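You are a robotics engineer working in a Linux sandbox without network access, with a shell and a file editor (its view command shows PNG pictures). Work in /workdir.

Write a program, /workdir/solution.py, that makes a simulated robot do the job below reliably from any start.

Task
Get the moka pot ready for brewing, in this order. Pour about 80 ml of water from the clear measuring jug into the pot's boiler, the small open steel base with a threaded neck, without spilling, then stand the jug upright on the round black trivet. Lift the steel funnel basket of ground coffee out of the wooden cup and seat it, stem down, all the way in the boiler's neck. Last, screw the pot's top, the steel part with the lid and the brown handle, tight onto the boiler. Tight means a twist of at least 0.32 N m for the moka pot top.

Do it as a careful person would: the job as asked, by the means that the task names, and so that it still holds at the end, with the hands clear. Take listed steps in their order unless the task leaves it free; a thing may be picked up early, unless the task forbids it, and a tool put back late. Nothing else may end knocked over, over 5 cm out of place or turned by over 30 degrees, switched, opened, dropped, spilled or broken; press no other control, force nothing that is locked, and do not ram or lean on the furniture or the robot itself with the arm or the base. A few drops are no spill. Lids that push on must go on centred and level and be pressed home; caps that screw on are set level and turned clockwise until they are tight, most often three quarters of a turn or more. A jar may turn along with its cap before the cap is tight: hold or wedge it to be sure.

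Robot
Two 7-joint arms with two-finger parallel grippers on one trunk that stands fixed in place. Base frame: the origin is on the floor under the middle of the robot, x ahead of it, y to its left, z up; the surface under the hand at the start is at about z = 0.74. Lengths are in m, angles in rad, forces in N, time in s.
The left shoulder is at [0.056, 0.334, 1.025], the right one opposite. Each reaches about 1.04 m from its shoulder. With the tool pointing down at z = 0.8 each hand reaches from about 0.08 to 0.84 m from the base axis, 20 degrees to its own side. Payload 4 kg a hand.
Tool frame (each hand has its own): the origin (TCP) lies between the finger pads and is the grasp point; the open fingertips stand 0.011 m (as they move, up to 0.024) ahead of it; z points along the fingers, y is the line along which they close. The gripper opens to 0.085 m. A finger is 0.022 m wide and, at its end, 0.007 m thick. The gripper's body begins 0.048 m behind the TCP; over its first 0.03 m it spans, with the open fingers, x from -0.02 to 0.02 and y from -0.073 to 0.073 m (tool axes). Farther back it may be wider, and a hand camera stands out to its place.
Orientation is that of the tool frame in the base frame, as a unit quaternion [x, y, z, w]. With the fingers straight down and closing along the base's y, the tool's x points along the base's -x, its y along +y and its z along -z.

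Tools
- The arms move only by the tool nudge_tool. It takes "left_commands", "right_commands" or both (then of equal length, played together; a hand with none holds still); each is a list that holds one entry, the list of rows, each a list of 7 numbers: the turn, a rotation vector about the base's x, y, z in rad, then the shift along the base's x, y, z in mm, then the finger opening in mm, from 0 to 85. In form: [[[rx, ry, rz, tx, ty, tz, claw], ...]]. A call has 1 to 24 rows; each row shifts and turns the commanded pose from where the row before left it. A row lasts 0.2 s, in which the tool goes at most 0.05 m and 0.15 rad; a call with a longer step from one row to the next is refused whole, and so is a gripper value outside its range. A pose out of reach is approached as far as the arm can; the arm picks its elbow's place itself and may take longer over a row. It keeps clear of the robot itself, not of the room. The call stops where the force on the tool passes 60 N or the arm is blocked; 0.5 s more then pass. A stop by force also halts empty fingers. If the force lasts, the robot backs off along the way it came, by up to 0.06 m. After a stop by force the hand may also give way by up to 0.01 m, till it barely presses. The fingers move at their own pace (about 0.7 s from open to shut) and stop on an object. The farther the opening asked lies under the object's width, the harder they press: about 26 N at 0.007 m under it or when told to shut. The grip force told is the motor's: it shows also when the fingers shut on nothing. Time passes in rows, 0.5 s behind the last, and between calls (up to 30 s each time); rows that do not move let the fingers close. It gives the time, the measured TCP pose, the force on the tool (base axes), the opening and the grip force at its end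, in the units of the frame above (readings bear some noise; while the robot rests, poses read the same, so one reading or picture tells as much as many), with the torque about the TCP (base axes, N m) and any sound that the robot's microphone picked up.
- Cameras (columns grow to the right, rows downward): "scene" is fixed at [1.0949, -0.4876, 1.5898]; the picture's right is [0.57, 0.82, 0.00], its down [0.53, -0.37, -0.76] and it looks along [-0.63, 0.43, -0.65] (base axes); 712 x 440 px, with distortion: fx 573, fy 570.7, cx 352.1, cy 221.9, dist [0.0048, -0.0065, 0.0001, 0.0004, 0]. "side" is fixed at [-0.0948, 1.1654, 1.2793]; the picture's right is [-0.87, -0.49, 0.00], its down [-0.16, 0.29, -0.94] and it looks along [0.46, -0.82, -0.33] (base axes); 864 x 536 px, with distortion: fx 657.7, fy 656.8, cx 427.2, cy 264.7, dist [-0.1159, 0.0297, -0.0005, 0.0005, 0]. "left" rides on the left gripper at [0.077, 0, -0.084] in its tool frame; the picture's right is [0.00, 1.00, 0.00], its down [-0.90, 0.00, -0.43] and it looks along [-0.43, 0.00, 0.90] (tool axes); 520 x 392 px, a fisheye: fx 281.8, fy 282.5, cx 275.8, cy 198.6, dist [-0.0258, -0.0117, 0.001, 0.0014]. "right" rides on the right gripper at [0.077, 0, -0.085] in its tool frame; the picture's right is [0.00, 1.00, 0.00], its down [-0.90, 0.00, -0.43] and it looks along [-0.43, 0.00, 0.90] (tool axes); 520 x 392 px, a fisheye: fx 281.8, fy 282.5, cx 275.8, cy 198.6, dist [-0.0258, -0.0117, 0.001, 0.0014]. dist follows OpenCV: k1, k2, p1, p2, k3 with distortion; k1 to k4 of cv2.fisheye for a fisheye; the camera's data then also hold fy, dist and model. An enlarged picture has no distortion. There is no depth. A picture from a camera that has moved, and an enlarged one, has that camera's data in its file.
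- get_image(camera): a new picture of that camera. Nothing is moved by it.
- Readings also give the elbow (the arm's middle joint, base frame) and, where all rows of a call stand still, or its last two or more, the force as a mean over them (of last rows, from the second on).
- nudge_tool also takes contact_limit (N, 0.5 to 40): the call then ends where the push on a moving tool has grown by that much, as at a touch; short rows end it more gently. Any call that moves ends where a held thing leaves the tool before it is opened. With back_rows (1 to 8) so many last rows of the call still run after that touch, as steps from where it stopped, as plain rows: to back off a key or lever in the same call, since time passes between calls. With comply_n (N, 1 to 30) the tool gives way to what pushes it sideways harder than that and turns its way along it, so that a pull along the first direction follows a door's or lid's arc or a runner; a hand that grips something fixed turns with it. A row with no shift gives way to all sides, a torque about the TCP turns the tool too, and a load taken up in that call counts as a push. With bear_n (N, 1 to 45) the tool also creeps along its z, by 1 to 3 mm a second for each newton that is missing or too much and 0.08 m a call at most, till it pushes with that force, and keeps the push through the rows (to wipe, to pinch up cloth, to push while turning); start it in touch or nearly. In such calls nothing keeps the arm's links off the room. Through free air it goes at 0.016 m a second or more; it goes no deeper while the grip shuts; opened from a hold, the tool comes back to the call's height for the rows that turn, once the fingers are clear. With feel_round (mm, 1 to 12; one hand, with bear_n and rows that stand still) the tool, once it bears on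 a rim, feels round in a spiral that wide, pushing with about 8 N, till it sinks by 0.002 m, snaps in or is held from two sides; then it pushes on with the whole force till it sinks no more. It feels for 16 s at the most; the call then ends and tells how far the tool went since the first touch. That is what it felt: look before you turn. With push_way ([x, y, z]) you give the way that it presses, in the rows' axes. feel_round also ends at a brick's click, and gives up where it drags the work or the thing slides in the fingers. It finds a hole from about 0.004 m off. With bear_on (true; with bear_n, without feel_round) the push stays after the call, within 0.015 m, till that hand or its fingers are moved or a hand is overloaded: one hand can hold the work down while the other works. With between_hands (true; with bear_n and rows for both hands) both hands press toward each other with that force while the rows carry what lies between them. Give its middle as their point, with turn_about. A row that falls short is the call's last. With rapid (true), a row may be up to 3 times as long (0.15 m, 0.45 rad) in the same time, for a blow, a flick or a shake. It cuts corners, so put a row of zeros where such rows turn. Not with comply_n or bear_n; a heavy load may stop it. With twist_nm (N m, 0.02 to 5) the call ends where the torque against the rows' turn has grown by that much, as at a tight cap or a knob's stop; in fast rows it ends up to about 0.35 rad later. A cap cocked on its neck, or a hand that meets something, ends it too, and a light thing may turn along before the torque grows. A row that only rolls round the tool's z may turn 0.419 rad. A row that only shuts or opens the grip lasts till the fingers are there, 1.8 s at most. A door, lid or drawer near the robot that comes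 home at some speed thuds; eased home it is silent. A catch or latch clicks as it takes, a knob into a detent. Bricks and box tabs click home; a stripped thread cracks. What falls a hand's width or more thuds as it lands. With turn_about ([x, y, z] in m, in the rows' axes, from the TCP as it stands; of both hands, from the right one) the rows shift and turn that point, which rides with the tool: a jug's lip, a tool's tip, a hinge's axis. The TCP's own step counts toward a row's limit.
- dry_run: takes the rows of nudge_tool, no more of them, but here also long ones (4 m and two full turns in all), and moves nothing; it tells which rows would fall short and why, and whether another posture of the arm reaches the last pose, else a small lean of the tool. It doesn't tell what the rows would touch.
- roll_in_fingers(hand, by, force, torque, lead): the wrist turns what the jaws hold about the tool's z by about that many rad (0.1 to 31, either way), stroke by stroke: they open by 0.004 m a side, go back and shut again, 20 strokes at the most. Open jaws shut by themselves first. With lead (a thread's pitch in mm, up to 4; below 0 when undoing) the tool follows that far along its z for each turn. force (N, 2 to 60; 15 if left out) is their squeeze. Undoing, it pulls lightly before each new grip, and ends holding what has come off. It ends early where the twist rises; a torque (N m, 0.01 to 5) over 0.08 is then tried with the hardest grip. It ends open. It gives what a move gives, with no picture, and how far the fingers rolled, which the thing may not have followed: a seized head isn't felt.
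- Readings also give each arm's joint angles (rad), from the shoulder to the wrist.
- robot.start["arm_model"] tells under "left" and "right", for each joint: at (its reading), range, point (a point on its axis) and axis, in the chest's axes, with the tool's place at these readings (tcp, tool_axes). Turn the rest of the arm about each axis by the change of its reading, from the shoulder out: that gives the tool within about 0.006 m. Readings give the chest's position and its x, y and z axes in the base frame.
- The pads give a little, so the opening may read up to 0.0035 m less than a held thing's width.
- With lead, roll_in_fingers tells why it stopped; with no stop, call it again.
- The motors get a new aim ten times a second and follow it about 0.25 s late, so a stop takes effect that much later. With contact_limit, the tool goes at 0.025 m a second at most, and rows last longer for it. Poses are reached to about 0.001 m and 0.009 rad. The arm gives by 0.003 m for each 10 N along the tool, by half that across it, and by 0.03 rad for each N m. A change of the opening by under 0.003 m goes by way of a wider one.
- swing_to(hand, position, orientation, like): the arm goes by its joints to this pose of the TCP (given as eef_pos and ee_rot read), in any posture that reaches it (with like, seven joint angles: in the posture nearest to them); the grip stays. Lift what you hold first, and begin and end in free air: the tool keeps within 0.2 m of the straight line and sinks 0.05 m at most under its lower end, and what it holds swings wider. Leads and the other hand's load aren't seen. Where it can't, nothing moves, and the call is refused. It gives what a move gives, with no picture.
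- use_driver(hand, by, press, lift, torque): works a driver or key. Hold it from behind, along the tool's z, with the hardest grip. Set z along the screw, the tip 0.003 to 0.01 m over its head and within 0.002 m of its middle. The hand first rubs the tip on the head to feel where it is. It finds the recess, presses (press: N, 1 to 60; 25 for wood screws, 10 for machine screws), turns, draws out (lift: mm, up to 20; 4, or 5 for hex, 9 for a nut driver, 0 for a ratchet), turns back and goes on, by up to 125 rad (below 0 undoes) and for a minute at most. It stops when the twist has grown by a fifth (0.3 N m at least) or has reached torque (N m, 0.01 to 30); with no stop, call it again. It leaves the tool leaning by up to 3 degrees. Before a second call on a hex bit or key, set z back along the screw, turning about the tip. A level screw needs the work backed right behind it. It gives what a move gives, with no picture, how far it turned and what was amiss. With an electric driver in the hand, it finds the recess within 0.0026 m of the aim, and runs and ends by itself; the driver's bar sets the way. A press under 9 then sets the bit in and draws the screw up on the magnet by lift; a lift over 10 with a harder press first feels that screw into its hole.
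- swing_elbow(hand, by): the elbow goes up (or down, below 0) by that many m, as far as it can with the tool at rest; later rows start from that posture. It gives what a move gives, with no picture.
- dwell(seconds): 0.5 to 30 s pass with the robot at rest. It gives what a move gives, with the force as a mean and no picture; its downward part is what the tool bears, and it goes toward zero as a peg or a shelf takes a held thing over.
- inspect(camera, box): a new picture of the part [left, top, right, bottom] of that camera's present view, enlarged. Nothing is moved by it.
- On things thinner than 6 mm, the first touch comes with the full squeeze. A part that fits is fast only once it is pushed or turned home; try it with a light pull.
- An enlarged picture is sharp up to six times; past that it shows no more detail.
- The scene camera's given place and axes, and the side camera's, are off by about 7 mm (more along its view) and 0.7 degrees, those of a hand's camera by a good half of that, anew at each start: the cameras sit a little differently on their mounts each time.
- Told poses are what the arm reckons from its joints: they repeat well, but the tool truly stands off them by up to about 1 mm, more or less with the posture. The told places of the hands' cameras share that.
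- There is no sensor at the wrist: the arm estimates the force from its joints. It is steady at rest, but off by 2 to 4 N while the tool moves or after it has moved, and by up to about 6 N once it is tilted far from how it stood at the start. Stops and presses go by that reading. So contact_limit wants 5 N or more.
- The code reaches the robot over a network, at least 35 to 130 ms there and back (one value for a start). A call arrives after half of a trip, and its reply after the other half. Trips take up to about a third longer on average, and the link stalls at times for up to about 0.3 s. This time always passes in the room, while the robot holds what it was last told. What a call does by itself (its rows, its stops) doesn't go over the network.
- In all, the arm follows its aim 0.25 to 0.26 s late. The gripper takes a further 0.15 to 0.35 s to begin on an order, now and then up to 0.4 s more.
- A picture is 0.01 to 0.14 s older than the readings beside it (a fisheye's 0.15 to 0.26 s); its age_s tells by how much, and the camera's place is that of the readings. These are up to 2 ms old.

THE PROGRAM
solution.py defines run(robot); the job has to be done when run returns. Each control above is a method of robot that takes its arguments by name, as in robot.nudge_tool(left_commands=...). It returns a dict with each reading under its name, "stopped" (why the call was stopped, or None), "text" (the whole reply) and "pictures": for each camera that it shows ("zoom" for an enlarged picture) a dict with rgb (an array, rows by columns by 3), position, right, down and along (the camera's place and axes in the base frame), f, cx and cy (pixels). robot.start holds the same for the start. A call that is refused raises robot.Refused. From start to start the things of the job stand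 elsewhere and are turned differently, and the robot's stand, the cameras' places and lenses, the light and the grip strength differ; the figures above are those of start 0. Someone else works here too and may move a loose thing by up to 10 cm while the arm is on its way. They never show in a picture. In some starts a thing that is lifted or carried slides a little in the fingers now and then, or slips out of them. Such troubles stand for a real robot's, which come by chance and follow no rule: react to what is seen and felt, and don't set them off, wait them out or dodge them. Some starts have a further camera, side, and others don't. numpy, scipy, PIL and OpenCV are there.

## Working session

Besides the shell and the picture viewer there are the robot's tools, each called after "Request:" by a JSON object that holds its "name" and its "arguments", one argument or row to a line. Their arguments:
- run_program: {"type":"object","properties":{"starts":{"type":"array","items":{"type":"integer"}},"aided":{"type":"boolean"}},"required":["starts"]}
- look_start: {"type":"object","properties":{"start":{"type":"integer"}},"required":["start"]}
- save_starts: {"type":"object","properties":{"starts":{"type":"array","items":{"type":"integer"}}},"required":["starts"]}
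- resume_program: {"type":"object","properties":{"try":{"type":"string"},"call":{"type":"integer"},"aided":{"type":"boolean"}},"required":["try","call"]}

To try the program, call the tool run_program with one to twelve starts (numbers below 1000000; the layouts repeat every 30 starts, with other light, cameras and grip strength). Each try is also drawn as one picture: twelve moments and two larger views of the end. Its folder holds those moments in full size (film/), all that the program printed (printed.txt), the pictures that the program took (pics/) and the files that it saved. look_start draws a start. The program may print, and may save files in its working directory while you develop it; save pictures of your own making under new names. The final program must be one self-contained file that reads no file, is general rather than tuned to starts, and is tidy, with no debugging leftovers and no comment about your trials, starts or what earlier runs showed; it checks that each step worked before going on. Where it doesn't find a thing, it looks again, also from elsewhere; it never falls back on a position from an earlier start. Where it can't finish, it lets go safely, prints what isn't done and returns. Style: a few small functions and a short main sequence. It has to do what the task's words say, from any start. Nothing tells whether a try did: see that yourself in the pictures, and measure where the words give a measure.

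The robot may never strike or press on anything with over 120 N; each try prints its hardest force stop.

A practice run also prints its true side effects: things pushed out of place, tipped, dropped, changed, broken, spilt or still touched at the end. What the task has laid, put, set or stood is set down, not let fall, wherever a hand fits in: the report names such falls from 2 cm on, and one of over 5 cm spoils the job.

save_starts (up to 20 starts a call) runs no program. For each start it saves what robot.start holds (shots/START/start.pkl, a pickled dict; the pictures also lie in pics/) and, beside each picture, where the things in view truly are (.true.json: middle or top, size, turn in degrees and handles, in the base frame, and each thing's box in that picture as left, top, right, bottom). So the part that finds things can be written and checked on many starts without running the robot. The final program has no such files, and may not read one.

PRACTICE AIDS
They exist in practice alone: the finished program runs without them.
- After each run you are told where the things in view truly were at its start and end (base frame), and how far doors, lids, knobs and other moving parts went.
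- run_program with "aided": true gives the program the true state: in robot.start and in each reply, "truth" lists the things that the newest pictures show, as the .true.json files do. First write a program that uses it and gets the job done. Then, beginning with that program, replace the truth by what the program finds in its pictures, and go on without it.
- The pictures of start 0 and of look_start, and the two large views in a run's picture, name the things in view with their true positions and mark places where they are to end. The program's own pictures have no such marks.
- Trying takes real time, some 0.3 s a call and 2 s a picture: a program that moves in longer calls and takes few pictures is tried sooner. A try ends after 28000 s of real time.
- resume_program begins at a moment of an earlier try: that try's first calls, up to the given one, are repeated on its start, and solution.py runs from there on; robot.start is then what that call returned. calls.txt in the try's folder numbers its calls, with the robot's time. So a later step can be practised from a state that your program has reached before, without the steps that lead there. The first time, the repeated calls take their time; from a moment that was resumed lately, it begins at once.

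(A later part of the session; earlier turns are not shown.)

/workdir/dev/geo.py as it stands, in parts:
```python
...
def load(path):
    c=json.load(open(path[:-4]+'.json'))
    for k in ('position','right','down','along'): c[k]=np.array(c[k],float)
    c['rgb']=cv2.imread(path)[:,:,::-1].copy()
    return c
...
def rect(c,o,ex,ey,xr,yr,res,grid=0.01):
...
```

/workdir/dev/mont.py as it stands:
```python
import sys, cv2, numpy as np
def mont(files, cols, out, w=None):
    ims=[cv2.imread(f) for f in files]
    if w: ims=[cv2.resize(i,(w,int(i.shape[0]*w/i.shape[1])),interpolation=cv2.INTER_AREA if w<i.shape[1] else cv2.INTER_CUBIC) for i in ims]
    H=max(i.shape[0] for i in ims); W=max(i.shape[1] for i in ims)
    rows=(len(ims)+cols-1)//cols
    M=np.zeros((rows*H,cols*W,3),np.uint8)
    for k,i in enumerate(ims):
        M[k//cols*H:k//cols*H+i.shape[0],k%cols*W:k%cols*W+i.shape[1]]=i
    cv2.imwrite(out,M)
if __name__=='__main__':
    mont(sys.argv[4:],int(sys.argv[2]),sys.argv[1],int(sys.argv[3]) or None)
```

View /workdir/dev/m1.png

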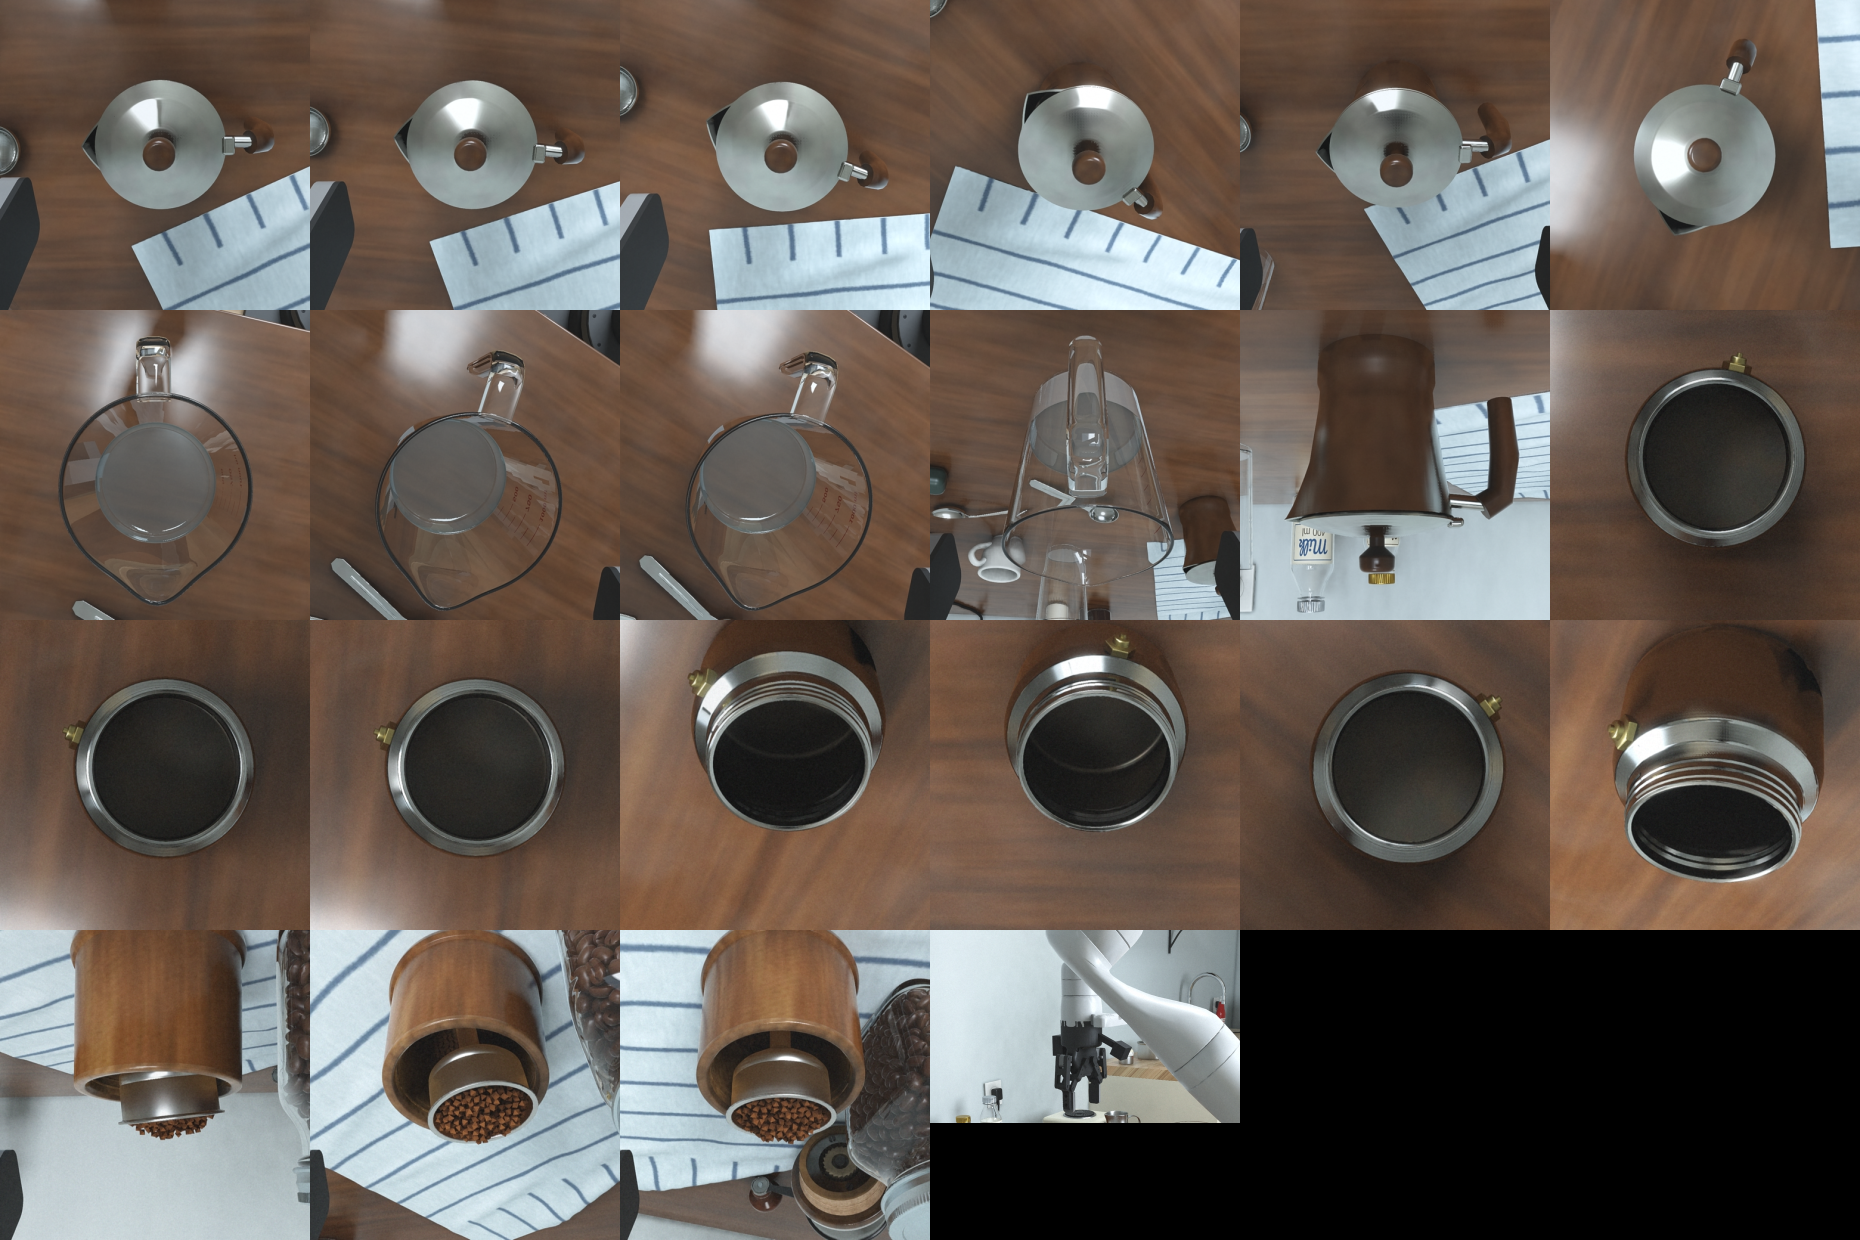

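```bash
cd /workdir; cat > dev/t1.py <<'E'
import sys; sys.path.insert(0,'dev')
from geo import *
P='runs/004_start0/pics/'
a=rect(load(P+'045_zoom.png'),[0.63,-0.15,0.74],[0,1,0],[0,0,1],(-0.06,0.09),(-0.015,0.135),0.00025)
b=rect(load(P+'005_zoom.png'),[0.63,-0.15,0.834],[0,1,0],[-1,0,0],(-0.06,0.09),(-0.075,0.075),0.00025)
c=rect(load(P+'053_zoom.png'),[0.455,0.238,0.803],[0,1,0],[-1,0,0],(-0.045,0.045),(-0.045,0.045),0.00015)
y=np.radians(-166); h=np.array([np.cos(y),np.sin(y),0]); t=np.array([-h[1],h[0],0])
J=np.array([0.476,-0.356,0.74])
d=rect(load(P+'027_zoom.png'),J+[0,0,0.145],-h,t,(-0.105,0.105),(-0.105,0.105),0.00035)
e=rect(load('runs/003_start0/pics/023_zoom.png'),J,-h,[0,0,1],(-0.105,0.105),(-0.03,0.18),0.00035)
f=rect(load(P+'082_zoom.png'),[0.84,0.104,0.74],[0,-1,0],[0,0,1],(-0.075,0.075),(-0.015,0.135),0.00025)
ims=[cv2.resize(i,(600,600)) for i in (a,b,c,d,e,f)]
cv2.imwrite('dev/m1.png',np.vstack([np.hstack(ims[:3]),np.hstack(ims[3:])]))
E
python3 dev/t1.py
```

```text
(no output)
```

View /workdir/dev/m1.png

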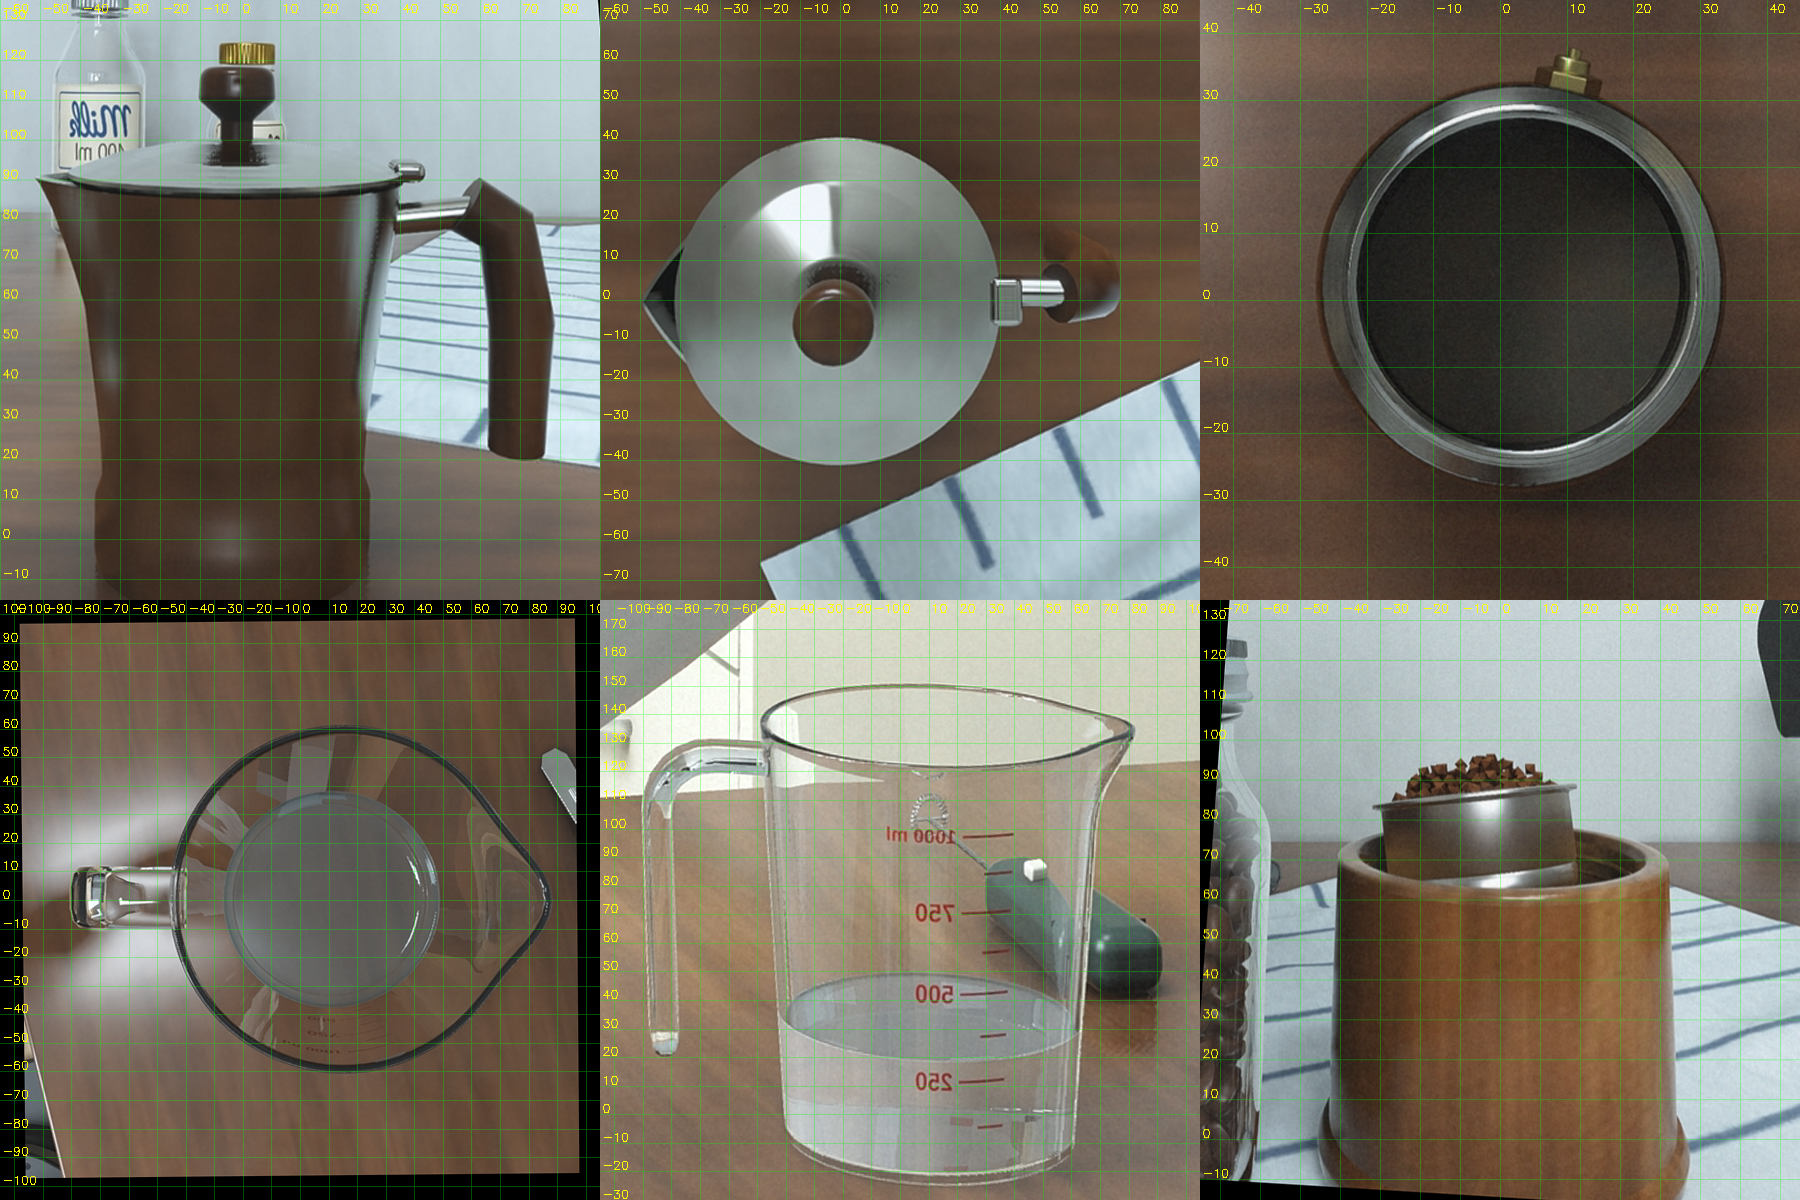

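```bash
cd /workdir; cat > dev/kin.py <<'E'
import math, numpy as np
from scipy.spatial.transform import Rotation as Rot
def rodr(w,a):
    x,y,z=w; c,s=math.cos(a),math.sin(a); C=1-c
    return np.array([[c+x*x*C,x*y*C-z*s,x*z*C+y*s],[y*x*C+z*s,c+y*y*C,y*z*C-x*s],[z*x*C-y*s,z*y*C+x*s,c+z*z*C]])
def logm(R):
    v=np.array([R[2,1]-R[1,2],R[0,2]-R[2,0],R[1,0]-R[0,1]])/2; s=np.linalg.norm(v); c=(np.trace(R)-1)/2
    if c<-0.9: return Rot.from_matrix(R).as_rotvec()
    return v*(math.atan2(s,c)/s if s>1e-9 else 1)
class Kin:
    def __init__(s,start,h):
        m=start['arm_model'][h]; o=np.array(start['chest position'])
        s.at=np.array(m['at']); s.lo,s.hi=np.array(m['range']).T
        s.pt=np.array(m['point'])+o; s.ax=np.array(m['axis']); s.ax/=np.linalg.norm(s.ax,axis=1)[:,None]
        s.tcp=np.array(m['tcp'])+o; s.R=Rot.from_matrix(np.array(m['tool_axes']).T).as_matrix()
    def fk(s,q):
        R=np.eye(3); t=np.zeros(3); P=np.empty((7,3)); A=np.empty((7,3))
        for i in range(7):
            A[i]=R@s.ax[i]; P[i]=R@s.pt[i]+t
            Ri=rodr(A[i],q[i]-s.at[i]); R=Ri@R; t=Ri@(t-P[i])+P[i]
        return R@s.tcp+t, R@s.R, P, A
    def ik(s,p,R,q,iters=60,null=0.15):
        q=np.array(q,float); mid=(s.lo+s.hi)/2; half=(s.hi-s.lo)/2
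        for k in range(iters):
            t,Rq,P,A=s.fk(q)
            e=np.r_[p-t,0.3*logm(R@Rq.T)]
            J=np.vstack([np.cross(A,t-P).T,0.3*A.T])
            Ji=J.T@np.linalg.inv(J@J.T+1e-4*np.eye(6))
            u=(q-mid)/half
            g=-3*u**7/half+np.r_[np.cross(A[:3],P[3]-P[:3])[:,2],np.zeros(4)]*3
            dq=Ji@e+(null if k<iters-6 else 0)*(g-Ji@(J@g))
            q=np.clip(q+dq*min(1,0.4/(np.abs(dq).max()+1e-9)),s.lo,s.hi)
        return q,np.linalg.norm(e)
    def margin(s,q): return np.minimum(q-s.lo,s.hi-q).min()
def tool(az,lean):
    "tool x toward azimuth az; fingers lean from straight down toward az by lean"
    return (Rot.from_euler('z',az)*Rot.from_euler('y',-lean)*Rot.from_quat([1,0,0,0])).as_matrix()
E
cat > dev/t2.py <<'E'
import sys,pickle,time; sys.path.insert(0,'dev')
from kin import *
st=pickle.load(open('shots/0/start.pkl','rb'))
K=Kin(st,'right')
print(tool(0,0.5).round(2))
print(K.fk([0.255, 0.422, -0.463, 1.408, 0.188, 1.354, 2.419])[0])
for J in [(0.47,-0.45),(0.36,-0.2),(0.32,-0.55)]:
  for g in (30,45):
    out=[]
    for yaw in range(-180,180,20):
        h=np.radians(yaw); p=np.array([J[0]+0.08*np.cos(h),J[1]+0.08*np.sin(h),0.862]); R=tool(h+np.pi,np.radians(g))
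        best=None
        for q7 in (-2,0,2):
          for q3 in (-0.6,0.6):
            q,e=K.ik(p,R,[0,0.6,q3,1.5,0,1.2,q7],40)
            if e<1e-3 and (best is None or K.margin(q)>K.margin(best)): best=q
        out.append('%d:'%yaw+('--' if best is None else '%.2f(%.1f,%.1f,%.1f z%.2f)'%(K.margin(best),*best[4:],K.fk(best)[2][3,2])))
    print(J,g,' '.join(out))
E
time python3 dev/t2.py
```

```text
[[ 0.88  0.    0.48]
 [ 0.   -1.    0.  ]
 [ 0.48  0.   -0.88]]
[ 0.45215221 -0.08437544  1.03447459]
(0.47, -0.45) 30 -180:0.00(-0.5,-0.2,1.1 z1.41) -160:0.19(0.5,0.2,0.6 z1.37) -140:0.43(0.1,0.5,1.3 z1.35) -120:0.69(0.0,0.8,1.7 z1.33) -100:0.95(0.0,1.1,2.0 z1.31) -80:0.70(-0.1,1.3,2.3 z1.29) -60:0.50(-0.0,1.5,2.5 z1.27) -40:0.34(0.2,1.7,2.7 z1.23) -20:0.19(0.4,1.8,2.9 z1.21) 0:0.30(-0.2,1.7,-2.7 z1.23) 20:0.44(-0.0,1.6,-2.6 z1.26) 40:0.62(-0.0,1.4,-2.3 z1.28) 60:0.85(0.1,1.2,-2.2 z1.31) 80:0.77(0.4,1.0,-2.2 z1.36) 100:0.51(0.7,0.8,-2.3 z1.39) 120:0.25(1.1,0.6,-2.3 z1.41) 140:0.04(1.6,0.5,-2.4 z1.42) 160:--
(0.47, -0.45) 45 -180:-- -160:0.09(-0.2,-0.0,1.6 z1.30) -140:0.42(0.1,0.5,1.5 z1.27) -120:0.75(-0.1,0.9,1.9 z1.28) -100:0.79(-0.1,1.3,2.1 z1.26) -80:0.45(-0.2,1.6,2.4 z1.23) -60:0.17(-0.0,1.9,2.5 z1.18) -40:-- -20:-- 0:-- 20:0.07(0.0,2.0,-2.6 z1.17) 40:0.35(0.1,1.7,-2.4 z1.22) 60:0.65(0.2,1.4,-2.3 z1.26) 80:0.84(0.3,1.1,-2.2 z1.31) 100:0.51(0.9,0.9,-2.5 z1.36) 120:0.18(1.4,0.8,-2.8 z1.39) 140:-- 160:--
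(0.36, -0.2) 30 -180:-- -160:-- -140:-- -120:-- -100:0.20(0.2,0.5,1.3 z1.35) -80:0.43(-0.2,0.7,2.0 z1.38) -60:0.65(-0.1,1.0,2.2 z1.36) -40:0.73(0.0,1.2,2.3 z1.33) -20:0.59(0.1,1.3,2.5 z1.31) 0:0.44(0.2,1.5,2.6 z1.29) 20:0.30(0.4,1.5,2.8 z1.28) 40:0.40(-0.3,1.5,-2.7 z1.29) 60:0.53(-0.1,1.4,-2.5 z1.31) 80:0.66(-0.0,1.2,-2.4 z1.33) 100:0.69(0.1,1.0,-2.3 z1.36) 120:0.49(0.5,0.9,-2.5 z1.39) 140:0.26(0.8,0.8,-2.5 z1.41) 160:0.03(1.1,0.7,-2.6 z1.43)
(0.36, -0.2) 45 -180:-- -160:-- -140:-- -120:-- -100:0.21(0.1,0.5,1.6 z1.28) -80:0.50(-0.3,0.9,2.3 z1.33) -60:0.70(-0.2,1.2,2.4 z1.31) -40:0.62(-0.1,1.4,2.4 z1.28) -20:0.44(0.0,1.6,2.5 z1.26) 0:0.30(0.1,1.7,2.7 z1.24) 20:0.21(0.3,1.8,2.8 z1.23) 40:0.26(-0.1,1.8,-2.8 z1.24) 60:0.39(-0.0,1.7,-2.6 z1.26) 80:0.57(0.1,1.5,-2.5 z1.28) 100:0.80(0.1,1.2,-2.3 z1.29) 120:0.56(0.4,1.0,-2.4 z1.34) 140:0.29(0.8,0.9,-2.7 z1.38) 160:0.00(-1.9,-1.1,0.0 z1.38)
(0.32, -0.55) 30 -180:0.01(-1.1,0.5,2.5 z1.43) -160:0.25(-0.7,0.7,2.3 z1.41) -140:0.50(-0.2,0.8,2.1 z1.37) -120:0.73(0.0,1.0,2.1 z1.34) -100:0.80(0.1,1.2,2.3 z1.31) -80:0.53(0.1,1.4,2.5 z1.31) -60:0.39(0.2,1.5,2.7 z1.29) -40:0.26(-0.4,1.6,-2.8 z1.28) -20:0.44(-0.3,1.5,-2.6 z1.29) 0:0.59(-0.1,1.4,-2.5 z1.30) 20:0.74(-0.0,1.2,-2.3 z1.33) 40:0.70(0.2,1.0,-2.4 z1.36) 60:0.48(0.5,0.9,-2.4 z1.39) 80:0.24(0.8,0.7,-2.4 z1.41) 100:0.00(1.2,0.6,-2.5 z1.43) 120:-- 140:-- 160:--
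(0.32, -0.55) 45 -180:-- -160:0.28(-0.8,0.8,2.6 z1.37) -140:0.57(-0.5,1.0,2.5 z1.34) -120:0.76(-0.1,1.2,2.3 z1.29) -100:0.59(0.0,1.5,2.4 z1.26) -80:0.38(0.0,1.7,2.6 z1.25) -60:0.24(0.1,1.8,2.8 z1.23) -40:0.16(0.3,1.9,2.9 z1.22) -20:0.24(-0.1,1.8,-2.7 z1.23) 0:0.38(-0.0,1.7,-2.6 z1.25) 20:0.59(0.1,1.5,-2.4 z1.27) 40:0.73(0.2,1.2,-2.3 z1.30) 60:0.55(0.5,1.0,-2.5 z1.35) 80:0.26(0.8,0.8,-2.7 z1.38) 100:-- 120:-- 140:-- 160:--
real	0m7.578s
user	0m7.609s
sys	0m0.077s
```

```bash
cd /workdir; cat dev/kin.py > dev/base.py; cat >> dev/base.py <<'E'
import time, pickle, cv2
CAM=np.array([0.077,0,-0.0845])
class Arm:
    def __init__(s,robot,h,shared):
        s.r=robot; s.h=h; s.sh=shared; s.K=Kin(robot.start,h) if 'arm_model' in robot.start else Kin(pickle.load(open('/workdir/shots/0/start.pkl','rb')),h)
        s.grip=85.0
    def do(s,name,**k):
        o=getattr(s.r,name)(**k)
        if 'left_eef_pos' in o: s.sh['last']=o
        if o.get('stopped'): print(s.h,name,'STOPPED',o['stopped'])
        extra=[l for l in o['text'].split('\n') if not l.startswith(('left','right','chest','clock'))]
        if extra and name not in ('inspect','get_image'): print('   >',extra)
        return o
    def get(s,k): return np.array(s.sh['last'][s.h+'_'+k])
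    @property
    def p(s): return s.get('eef_pos')
    @property
    def R(s): return Rot.from_quat(s.get('ee_rot')).as_matrix()
    @property
    def q(s): return s.get('joint angles')
    def rows(s,poses,step=0.04,turn=0.13):
        rows=[]; p0,R0=s.p,s.R
        for p,R in poses:
            d=np.array(p)-p0; w=logm(R@R0.T)
            n=max(1,math.ceil(max(np.linalg.norm(d)/step,np.linalg.norm(w)/turn)))
            rows+=[[*map(float,w/n),*map(float,d/n*1000),float(s.grip)]]*n
            p0,R0=np.array(p),R
        return rows
    def send(s,rows,**k):
        for i in range(0,len(rows),24):
            o=s.do('nudge_tool',**{s.h+'_commands':[rows[i:i+24]]},**k)
            if o['stopped']: break
        return o
    def path(s,poses,step=0.04,turn=0.13,**k): return s.send(s.rows(poses,step,turn),**k)
    def go(s,p,R=None,**k):
        R=s.R if R is None else R
        o=s.path([(p,R)],**k)
        e=np.linalg.norm(s.p-p),np.linalg.norm(logm(s.R@R.T))
        if e[0]>0.003 or e[1]>0.02: print(s.h,'short',np.round(e,4),s.q)
        return o
    def claw(s,mm):
        s.grip=mm; return s.send([[0,0,0,0,0,0,float(mm)]])
    def best(s,p,R):
        best=None
        for q7 in (-2,0,2):
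            for q3 in (-0.6,0.6):
                q,e=s.K.ik(p,R,[0,0.6,q3,1.5,0,1.2,q7],40)
                if e<1e-3 and (best is None or s.K.margin(q)>s.K.margin(best)): best=q
        return best
    def swing(s,p,R,q=None):
        q=s.best(p,R) if q is None else q
        print(s.h,'swing like',None if q is None else q.round(2))
        o=s.do('swing_to',hand=s.h,position=list(map(float,p)),orientation=list(map(float,Rot.from_matrix(R).as_quat())),**({} if q is None else dict(like=list(map(float,q)))))
        print('   got',s.q); return o
    def shoot(s,target,size,tag=''):
        pic=s.sh['lens'][s.h]
        q=s.R.T@(np.array(target)-s.p)-CAM
        x,y,z=q@[0,1,0],q@[-0.9025,0,-0.4307],q@[-0.4307,0,0.9025]
        r=math.hypot(x,y)+1e-9; t=math.atan2(r,z); u=pic['cx']+pic['f']*t*x/r; v=pic['cy']+pic['f']*t*y/r
        w=pic['f']*size/np.linalg.norm(q)
        return s.do('inspect',camera=s.h,box=[max(0,int(u-w)),max(0,int(v-w)),min(519,int(u+w)),min(391,int(v+w))])
    def state(s): return f"p {s.p} q {s.q} F {s.get('wrist_force')} T {s.get('ft_torque')} w {s.get('grip_width')} g {s.get('gripper_force')}"
def campose(target,dist,az,off):
    R=tool(az,off+0.445)
    return np.array(target)-R@np.array([-0.4307,0,0.9025])*dist-R@CAM,R
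def campose_back(target,dist,az,off):
    R=tool(az+np.pi,0.445-off)
    return np.array(target)-R@np.array([-0.4307,0,0.9025])*dist-R@CAM,R
def truth(o,name,key='centre'):
    for t in o.get('truth',[]):
        if t['name']==name and key in t: return t
def arms(robot):
    sh={'last':robot.start,'lens':{h:dict(f=281.8,cx=275.8,cy=198.6) for h in ('left','right')}}
    for h in ('left','right'):
        if h in robot.start['pictures']: sh['lens'][h]=robot.start['pictures'][h]
    return Arm(robot,'left',sh),Arm(robot,'right',sh)
def heading(a): return np.array([math.cos(a),math.sin(a),0])
UP=np.array([0,0,1.0])
E
cat dev/base.py > solution.py; cat >> solution.py <<'E'
def run(robot):
    L,R=arms(robot)
    j=truth(robot.start,'measuring jug'); az=math.radians(j['yaw'])+math.pi
    J=np.array([*j['centre'][:2],0.74])+0.0145*heading(az)
    B=np.array([*truth(robot.start,'moka boiler neck','top')['top'][:2],0.803])
    g=math.radians(75)
    G=tool(az,g); P=J-0.093*heading(az)+0.112*UP
    R.go(R.p+[0,0,0.1])
    R.claw(50)
    R.swing(P-0.06*G[:,2]+0.1*UP,G)
    print(R.do('dry_run',right_commands=[R.rows([(P,G),(P+0.1*UP,G),(P+[0,1.0,0.1],G)],1,3)])['text'])
    R.go(P-0.06*G[:,2],G); R.do('get_image',camera='right')
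    R.go(P,G,step=0.015)
    R.claw(0); print(R.state())
    o=R.do('get_image',camera='right'); print(truth(o,'measuring jug'))
    R.go(P+0.03*UP,G,step=0.01); print(R.state())
    o=R.do('get_image',camera='right'); print(truth(o,'measuring jug'))
    R.do('dwell',seconds=5); print(R.state())
    o=R.do('get_image',camera='right'); print(truth(o,'measuring jug'))
    lipj=J+0.0725*heading(az)+0.145*UP; lip=G.T@(lipj-P)
    L.go(L.p+[0,0.1,0.05])
    L.swing(*campose(B,0.25,-math.pi/2,math.radians(40)))
    def pose(th,back,high):
        Q=tool(math.pi/2,g-math.radians(th)); return B-back*heading(math.pi/2)+high*UP-Q@lip,Q
    R.go(*pose(0,0.03,0.13),step=0.025)
    R.path([pose(15,0.025,0.11),pose(30,0.02,0.08),pose(45,0.015,0.05),pose(55,0.012,0.035),pose(62,0.012,0.025)],step=0.02,turn=0.06)
    for th in range(64,78,2):
        R.go(*pose(th,0.012,0.02),turn=0.01)
        o=R.do('dwell',seconds=3); print(th,R.state())
        o=L.shoot(B+0.01*UP,0.06); print(truth(o,'measuring jug'),truth(o,'moka boiler'))
    R.do('get_image',camera='right')
    R.path([pose(62,0.012,0.025),pose(55,0.012,0.035),pose(45,0.015,0.05),pose(30,0.02,0.08),pose(15,0.025,0.11),pose(0,0.03,0.13)],step=0.02,turn=0.06)
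    L.shoot(B,0.04)
    R.do('get_image',camera='right')
E
```

```text
(no output)
```

Request:
{"name": "run_program", "arguments": {
  "starts": [3],
  "aided": true
}}

```text
start 3: the program ran to its end; ended at 72 s after 43 calls; force stops 0; side effects: spilled 261 ml or g; water jug is still touched; something was spilt; picture: runs/005_start3/film.png
truly, at the start (base frame, m): measuring jug middle [0.355, -0.287, 0.812], turned -89.0 degrees; moka boiler middle [0.393, 0.151, 0.771], turned -171.0 degrees; trivet top [0.296, 0.363, 0.754], turned -95.0 degrees; coffee funnel basket middle [0.742, 0.154, 0.8], turned -33.0 degrees; moka boiler neck top [0.396, 0.152, 0.746], turned -45.0 degrees; moka pot lid middle [0.53, -0.1, 0.836], turned to -0.0 degrees (shut 0.0, open 112.0); moka pot top middle [0.53, -0.081, 0.787], turned -90.0 degrees; jar lid middle [0.731, 0.258, 0.863], turned 8.0 degrees; steel measuring spoon middle [0.537, -0.282, 0.743], turned 75.0 degrees; trivet middle [0.296, 0.363, 0.747], turned -95.0 degrees; coffee bean jar middle [0.731, 0.258, 0.805], turned 8.0 degrees; tall tumbler middle [0.71, -0.26, 0.798], turned -90.0 degrees; wooden grounds cup middle [0.737, 0.151, 0.778], turned -70.0 degrees; espresso cup middle [0.68, -0.37, 0.768], turned -120.0 degrees; teaspoon middle [0.595, -0.39, 0.747], turned -80.0 degrees
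truly, at the end (base frame, m): measuring jug middle [0.396, 0.025, 0.839], turned -90.0 degrees; moka boiler middle [0.393, 0.151, 0.771], turned -171.0 degrees; trivet top [0.296, 0.363, 0.754], turned -95.0 degrees; coffee funnel basket middle [0.742, 0.154, 0.8], turned -33.0 degrees; moka boiler neck top [0.396, 0.152, 0.746], turned -45.0 degrees; moka pot lid middle [0.53, -0.1, 0.836], turned to -0.0 degrees (shut 0.0, open 112.0); moka pot top middle [0.53, -0.081, 0.787], turned -90.0 degrees; trivet middle [0.296, 0.363, 0.747], turned -95.0 degrees; steel measuring spoon middle [0.537, -0.282, 0.743], turned 75.0 degrees; jar lid middle [0.731, 0.258, 0.863], turned 8.0 degrees; coffee bean jar middle [0.731, 0.258, 0.805], turned 8.0 degrees; wooden grounds cup middle [0.737, 0.151, 0.778], turned -70.0 degrees; tall tumbler middle [0.71, -0.26, 0.798], turned -90.0 degrees; striped tea towel middle [0.784, 0.129, 0.741], its own corners [[0.493, 0.196, 0.741], [0.64, -0.131, 0.741], [1.084, 0.071, 0.741], [0.8, 0.252, 0.741]], 92% lying open; teaspoon middle [0.595, -0.39, 0.747], turned -80.0 degrees
truly, parts that move: moka pot lid turns from 0 (shut) to 112 (open) degrees: -0 at the start, -0 to -0 on the way, -0 at the end; frother switch slides from 0 (shut) to 8 (open) mm: 0 at the start, 0 to 0 on the way, 0 at the end; frother whisk turns from 0 (shut) to 360 (open) degrees: -0 at the start, -0 to -0 on the way, -0 at the end
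t_top_z': [0.774, 0.972], 'handles': [[0.396, 0.01, 0.953]]} {'name': 'moka boiler', 'centre': [0.393, 0.151, 0.771], 'size': [0.08, 0.073, 0.063], 'yaw': -171.0, 'tilt': 0, 'foot_top_z': [0.74, 0.803]}
68 p [0.3958 0.0475 0.9642] q [ 0.654  0.487 -0.209  1.508  0.021  1.072  0.724] F [ 0.8 -0.4 -1.4] T [-0.01  0.1  -0.05] w 0.0216 g 28.5
{'name': 'measuring jug', 'centre': [0.396, 0.02, 0.877], 'size': [0.173, 0.12, 0.145], 'yaw': -91.0, 'tilt': 81, 'foot_top_z': [0.781, 0.974], 'handles': [[0.396, 0.015, 0.958]]} {'name': 'moka boiler', 'centre': [0.393, 0.151, 0.771], 'size': [0.08, 0.073, 0.063], 'yaw': -171.0, 'tilt': 0, 'foot_top_z': [0.74, 0.803]}
70 p [0.3966 0.052  0.9672] q [ 0.682  0.504 -0.201  1.464  0.044  1.117  0.696] F [ 1.4 -1.2 -2.6] T [0.02 0.34 0.01] w 0.0216 g 29.1
{'name': 'measuring jug', 'centre': [0.397, 0.022, 0.881], 'size': [0.173, 0.12, 0.145], 'yaw': -92.0, 'tilt': 83, 'foot_top_z': [0.786, 0.976], 'handles': [[0.397, 0.019, 0.962]]} {'name': 'moka boiler', 'centre': [0.393, 0.151, 0.771], 'size': [0.08, 0.073, 0.063], 'yaw': -171.0, 'tilt': 0, 'foot_top_z': [0.74, 0.803]}
72 p [0.396  0.0581 0.9702] q [ 0.714  0.525 -0.192  1.415  0.068  1.166  0.67 ] F [ 0.3 -0.6 -2.2] T [ 0.23  0.15 -0.13] w 0.0216 g 28.9
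{'name': 'measuring jug', 'centre': [0.397, 0.025, 0.885], 'size': [0.173, 0.12, 0.145], 'yaw': -93.0, 'tilt': 85, 'foot_top_z': [0.792, 0.978], 'handles': [[0.396, 0.025, 0.966]]} {'name': 'moka boiler', 'centre': [0.393, 0.151, 0.771], 'size': [0.08, 0.073, 0.063], 'yaw': -171.0, 'tilt': 0, 'foot_top_z': [0.74, 0.803]}
74 p [0.3958 0.0622 0.9732] q [ 0.745  0.548 -0.182  1.365  0.091  1.222  0.642] F [ 1.6 -0.5 -3. ] T [0.   0.32 0.09] w 0.0216 g 28.7
{'name': 'measuring jug', 'centre': [0.397, 0.026, 0.889], 'size': [0.173, 0.12, 0.145], 'yaw': -96.0, 'tilt': 87, 'foot_top_z': [0.799, 0.98], 'handles': [[0.396, 0.029, 0.97]]} {'name': 'moka boiler', 'centre': [0.393, 0.151, 0.771], 'size': [0.08, 0.073, 0.063], 'yaw': -171.0, 'tilt': 0, 'foot_top_z': [0.74, 0.803]}
76 p [0.396  0.0676 0.9756] q [ 0.775  0.576 -0.171  1.307  0.108  1.283  0.614] F [ 0.9 -1.1 -2.2] T [ 0.09  0.23 -0.12] w 0.0216 g 29.0
{'name': 'measuring jug', 'centre': [0.396, 0.029, 0.893], 'size': [0.173, 0.12, 0.145], 'yaw': -102.0, 'tilt': 89, 'foot_top_z': [0.805, 0.981], 'handles': [[0.396, 0.035, 0.974]]} {'name': 'moka boiler', 'centre': [0.393, 0.151, 0.771], 'size': [0.08, 0.073, 0.063], 'yaw': -171.0, 'tilt': 0, 'foot_top_z': [0.74, 0.803]}
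```

```bash
cd /workdir; head -22 runs/005_start3/printed.txt | cut -c1-330; python3 dev/mont.py dev/m1.png 5 370 $(ls runs/005_start3/pics/*.png | grep -v /000_)
```

```text
right swing like [-1.26  0.94 -0.57  1.67 -0.43  1.61  2.46]
   got [-1.264  0.946 -0.576  1.667 -0.428  1.614  2.447]
   > ['every row is in reach']
every row is in reach
p [ 0.3562 -0.3657  0.8524] q [-1.201  1.152 -0.55   1.806 -0.377  1.281  2.566] F [-1.5  0.1  3.5] T [-0.38 -0.04 -0.14] w 0.0216 g 29.0
{'name': 'measuring jug', 'centre': [0.355, -0.287, 0.812], 'size': [0.173, 0.12, 0.145], 'yaw': -89.0, 'tilt': 0, 'foot_top_z': [0.74, 0.885], 'handles': [[0.356, -0.367, 0.82]]}
p [ 0.3565 -0.3656  0.8813] q [-1.211  1.089 -0.578  1.822 -0.391  1.318  2.541] F [-0.1  0.6 -2.5] T [-0.58 -0.02  0.04] w 0.0216 g 28.7
{'name': 'measuring jug', 'centre': [0.355, -0.297, 0.825], 'size': [0.173, 0.12, 0.145], 'yaw': -89.0, 'tilt': 13, 'foot_top_z': [0.734, 0.915], 'handles': [[0.357, -0.374, 0.85]]}
p [ 0.3567 -0.3656  0.8816] q [-1.211  1.096 -0.578  1.817 -0.393  1.325  2.539] F [-0.2 -0.1 -1.7] T [-0.6  -0.04  0.07] w 0.0216 g 28.7
{'name': 'measuring jug', 'centre': [0.355, -0.297, 0.825], 'size': [0.173, 0.12, 0.145], 'yaw': -89.0, 'tilt': 13, 'foot_top_z': [0.734, 0.915], 'handles': [[0.357, -0.374, 0.85]]}
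left swing like [-1.03  0.95 -0.66  2.   -0.56  0.99  2.48]
   got [-1.037  0.956 -0.684  1.998 -0.538  0.99   2.45 ]
64 p [0.3956 0.0391 0.957 ] q [ 0.588  0.457 -0.234  1.595 -0.033  0.974  0.796] F [ 1.2 -0.4 -1.4] T [0.07 0.21 0.21] w 0.0216 g 28.6
{'name': 'measuring jug', 'centre': [0.396, 0.013, 0.872], 'size': [0.173, 0.12, 0.145], 'yaw': -90.0, 'tilt': 81, 'foot_top_z': [0.775, 0.969], 'handles': [[0.396, 0.007, 0.952]]} {'name': 'moka boiler', 'centre': [0.393, 0.151, 0.771], 'size': [0.08, 0.073, 0.063], 'yaw': -171.0, 'tilt': 0, 'foot_top_z': [0.74, 0.803]}
66 p [0.3962 0.0422 0.9607] q [ 0.613  0.466 -0.225  1.564 -0.012  1.007  0.768] F [ 1.  -1.  -2.2] T [0.11 0.3  0.24] w 0.0216 g 28.4
{'name': 'measuring jug', 'centre': [0.397, 0.018, 0.873], 'size': [0.173, 0.12, 0.145], 'yaw': -91.0, 'tilt': 79, 'foot_top_z': [0.774, 0.972], 'handles': [[0.396, 0.01, 0.953]]} {'name': 'moka boiler', 'centre': [0.393, 0.151, 0.771], 'size': [0.08, 0.073, 0.063], 'yaw': -171.0, 'tilt': 0, 'foot_top_z': [0.74, 0.803]}
68 p [0.3958 0.0475 0.9642] q [ 0.654  0.487 -0.209  1.508  0.021  1.072  0.724] F [ 0.8 -0.4 -1.4] T [-0.01  0.1  -0.05] w 0.0216 g 28.5
{'name': 'measuring jug', 'centre': [0.396, 0.02, 0.877], 'size': [0.173, 0.12, 0.145], 'yaw': -91.0, 'tilt': 81, 'foot_top_z': [0.781, 0.974], 'handles': [[0.396, 0.015, 0.958]]} {'name': 'moka boiler', 'centre': [0.393, 0.151, 0.771], 'size': [0.08, 0.073, 0.063], 'yaw': -171.0, 'tilt': 0, 'foot_top_z': [0.74, 0.803]}
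70 p [0.3966 0.052  0.9672] q [ 0.682  0.504 -0.201  1.464  0.044  1.117  0.696] F [ 1.4 -1.2 -2.6] T [0.02 0.34 0.01] w 0.0216 g 29.1
{'name': 'measuring jug', 'centre': [0.397, 0.022, 0.881], 'size': [0.173, 0.12, 0.145], 'yaw': -92.0, 'tilt': 83, 'foot_top_z': [0.786, 0.976], 'handles': [[0.397, 0.019, 0.962]]} {'name': 'moka boiler', 'centre': [0.393, 0.151, 0.771], 'size': [0.08, 0.073, 0.063], 'yaw': -171.0, 'tilt': 0, 'foot_top_z': [0.74, 0.803]}
72 p [0.396  0.0581 0.9702] q [ 0.714  0.525 -0.192  1.415  0.068  1.166  0.67 ] F [ 0.3 -0.6 -2.2] T [ 0.23  0.15 -0.13] w 0.0216 g 28.9
{'name': 'measuring jug', 'centre': [0.397, 0.025, 0.885], 'size': [0.173, 0.12, 0.145], 'yaw': -93.0, 'tilt': 85, 'foot_top_z': [0.792, 0.978], 'handles': [[0.396, 0.025, 0.966]]} {'name': 'moka boiler', 'centre': [0.393, 0.151, 0.771], 'size': [0.08, 0.073, 0.063], 'yaw': -171.0, 'tilt': 0, 'foot_top_z': [0.74, 0.803]}
```

View /workdir/dev/m1.png

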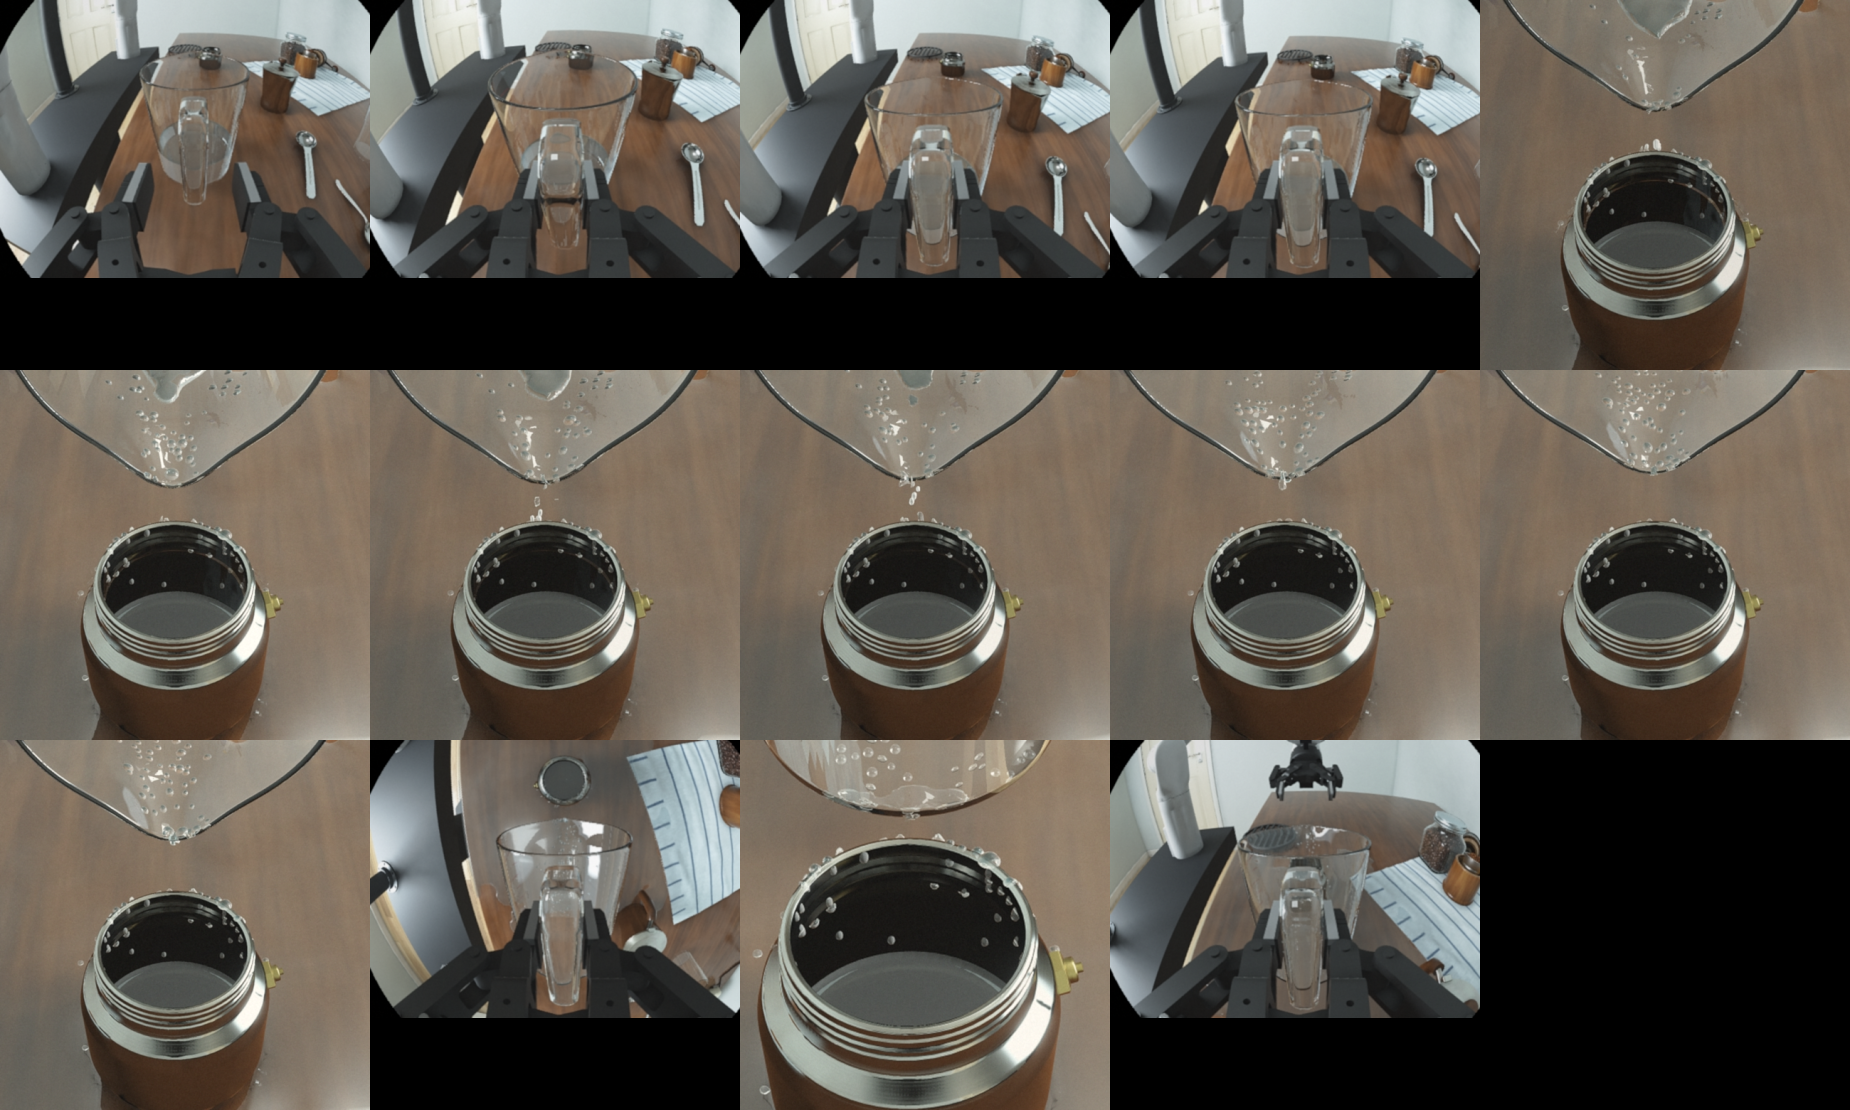

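```bash
cd /workdir; cat dev/base.py > solution.py; cat >> solution.py <<'E'
def run(robot):
    L,R=arms(robot)
    o=robot.start
    R.go(R.p+[0,0,0.1]); R.claw(50)
    first=True
    for gd,f,u in [(80,-0.087,0.130),(60,-0.086,0.128),(40,-0.085,0.126),(10,-0.088,0.120)]:
        j=truth(o,'measuring jug'); az=math.radians(j['yaw'])+math.pi
        J=np.array([*j['centre'][:2],0.74])+0.0145*heading(az)
        G=tool(az,math.radians(gd)); P=J+f*heading(az)+u*UP
        if first: R.swing(P-0.06*G[:,2]+0.1*UP,G)
        first=False
        R.go(P-0.06*G[:,2],G)
        R.go(P,G,step=0.015)
        R.claw(0); print(gd,R.state())
        R.go(P+0.06*UP,G,step=0.01)
        R.do('dwell',seconds=2)
        o=R.do('get_image',camera='right'); print(truth(o,'measuring jug'))
        R.path([(P+0.06*UP+[0.04,0,0],G),(P+0.09*UP,G),(P+0.06*UP,G)],step=0.045)
        R.do('dwell',seconds=10)
        o=R.do('inspect',camera='scene',box=[40,200,300,440]); print(truth(o,'measuring jug'))
        R.go(P,G,step=0.01); R.claw(50); R.go(P-0.06*G[:,2],G)
        o=R.do('get_image',camera='right')
E
```

```text
(no output)
```

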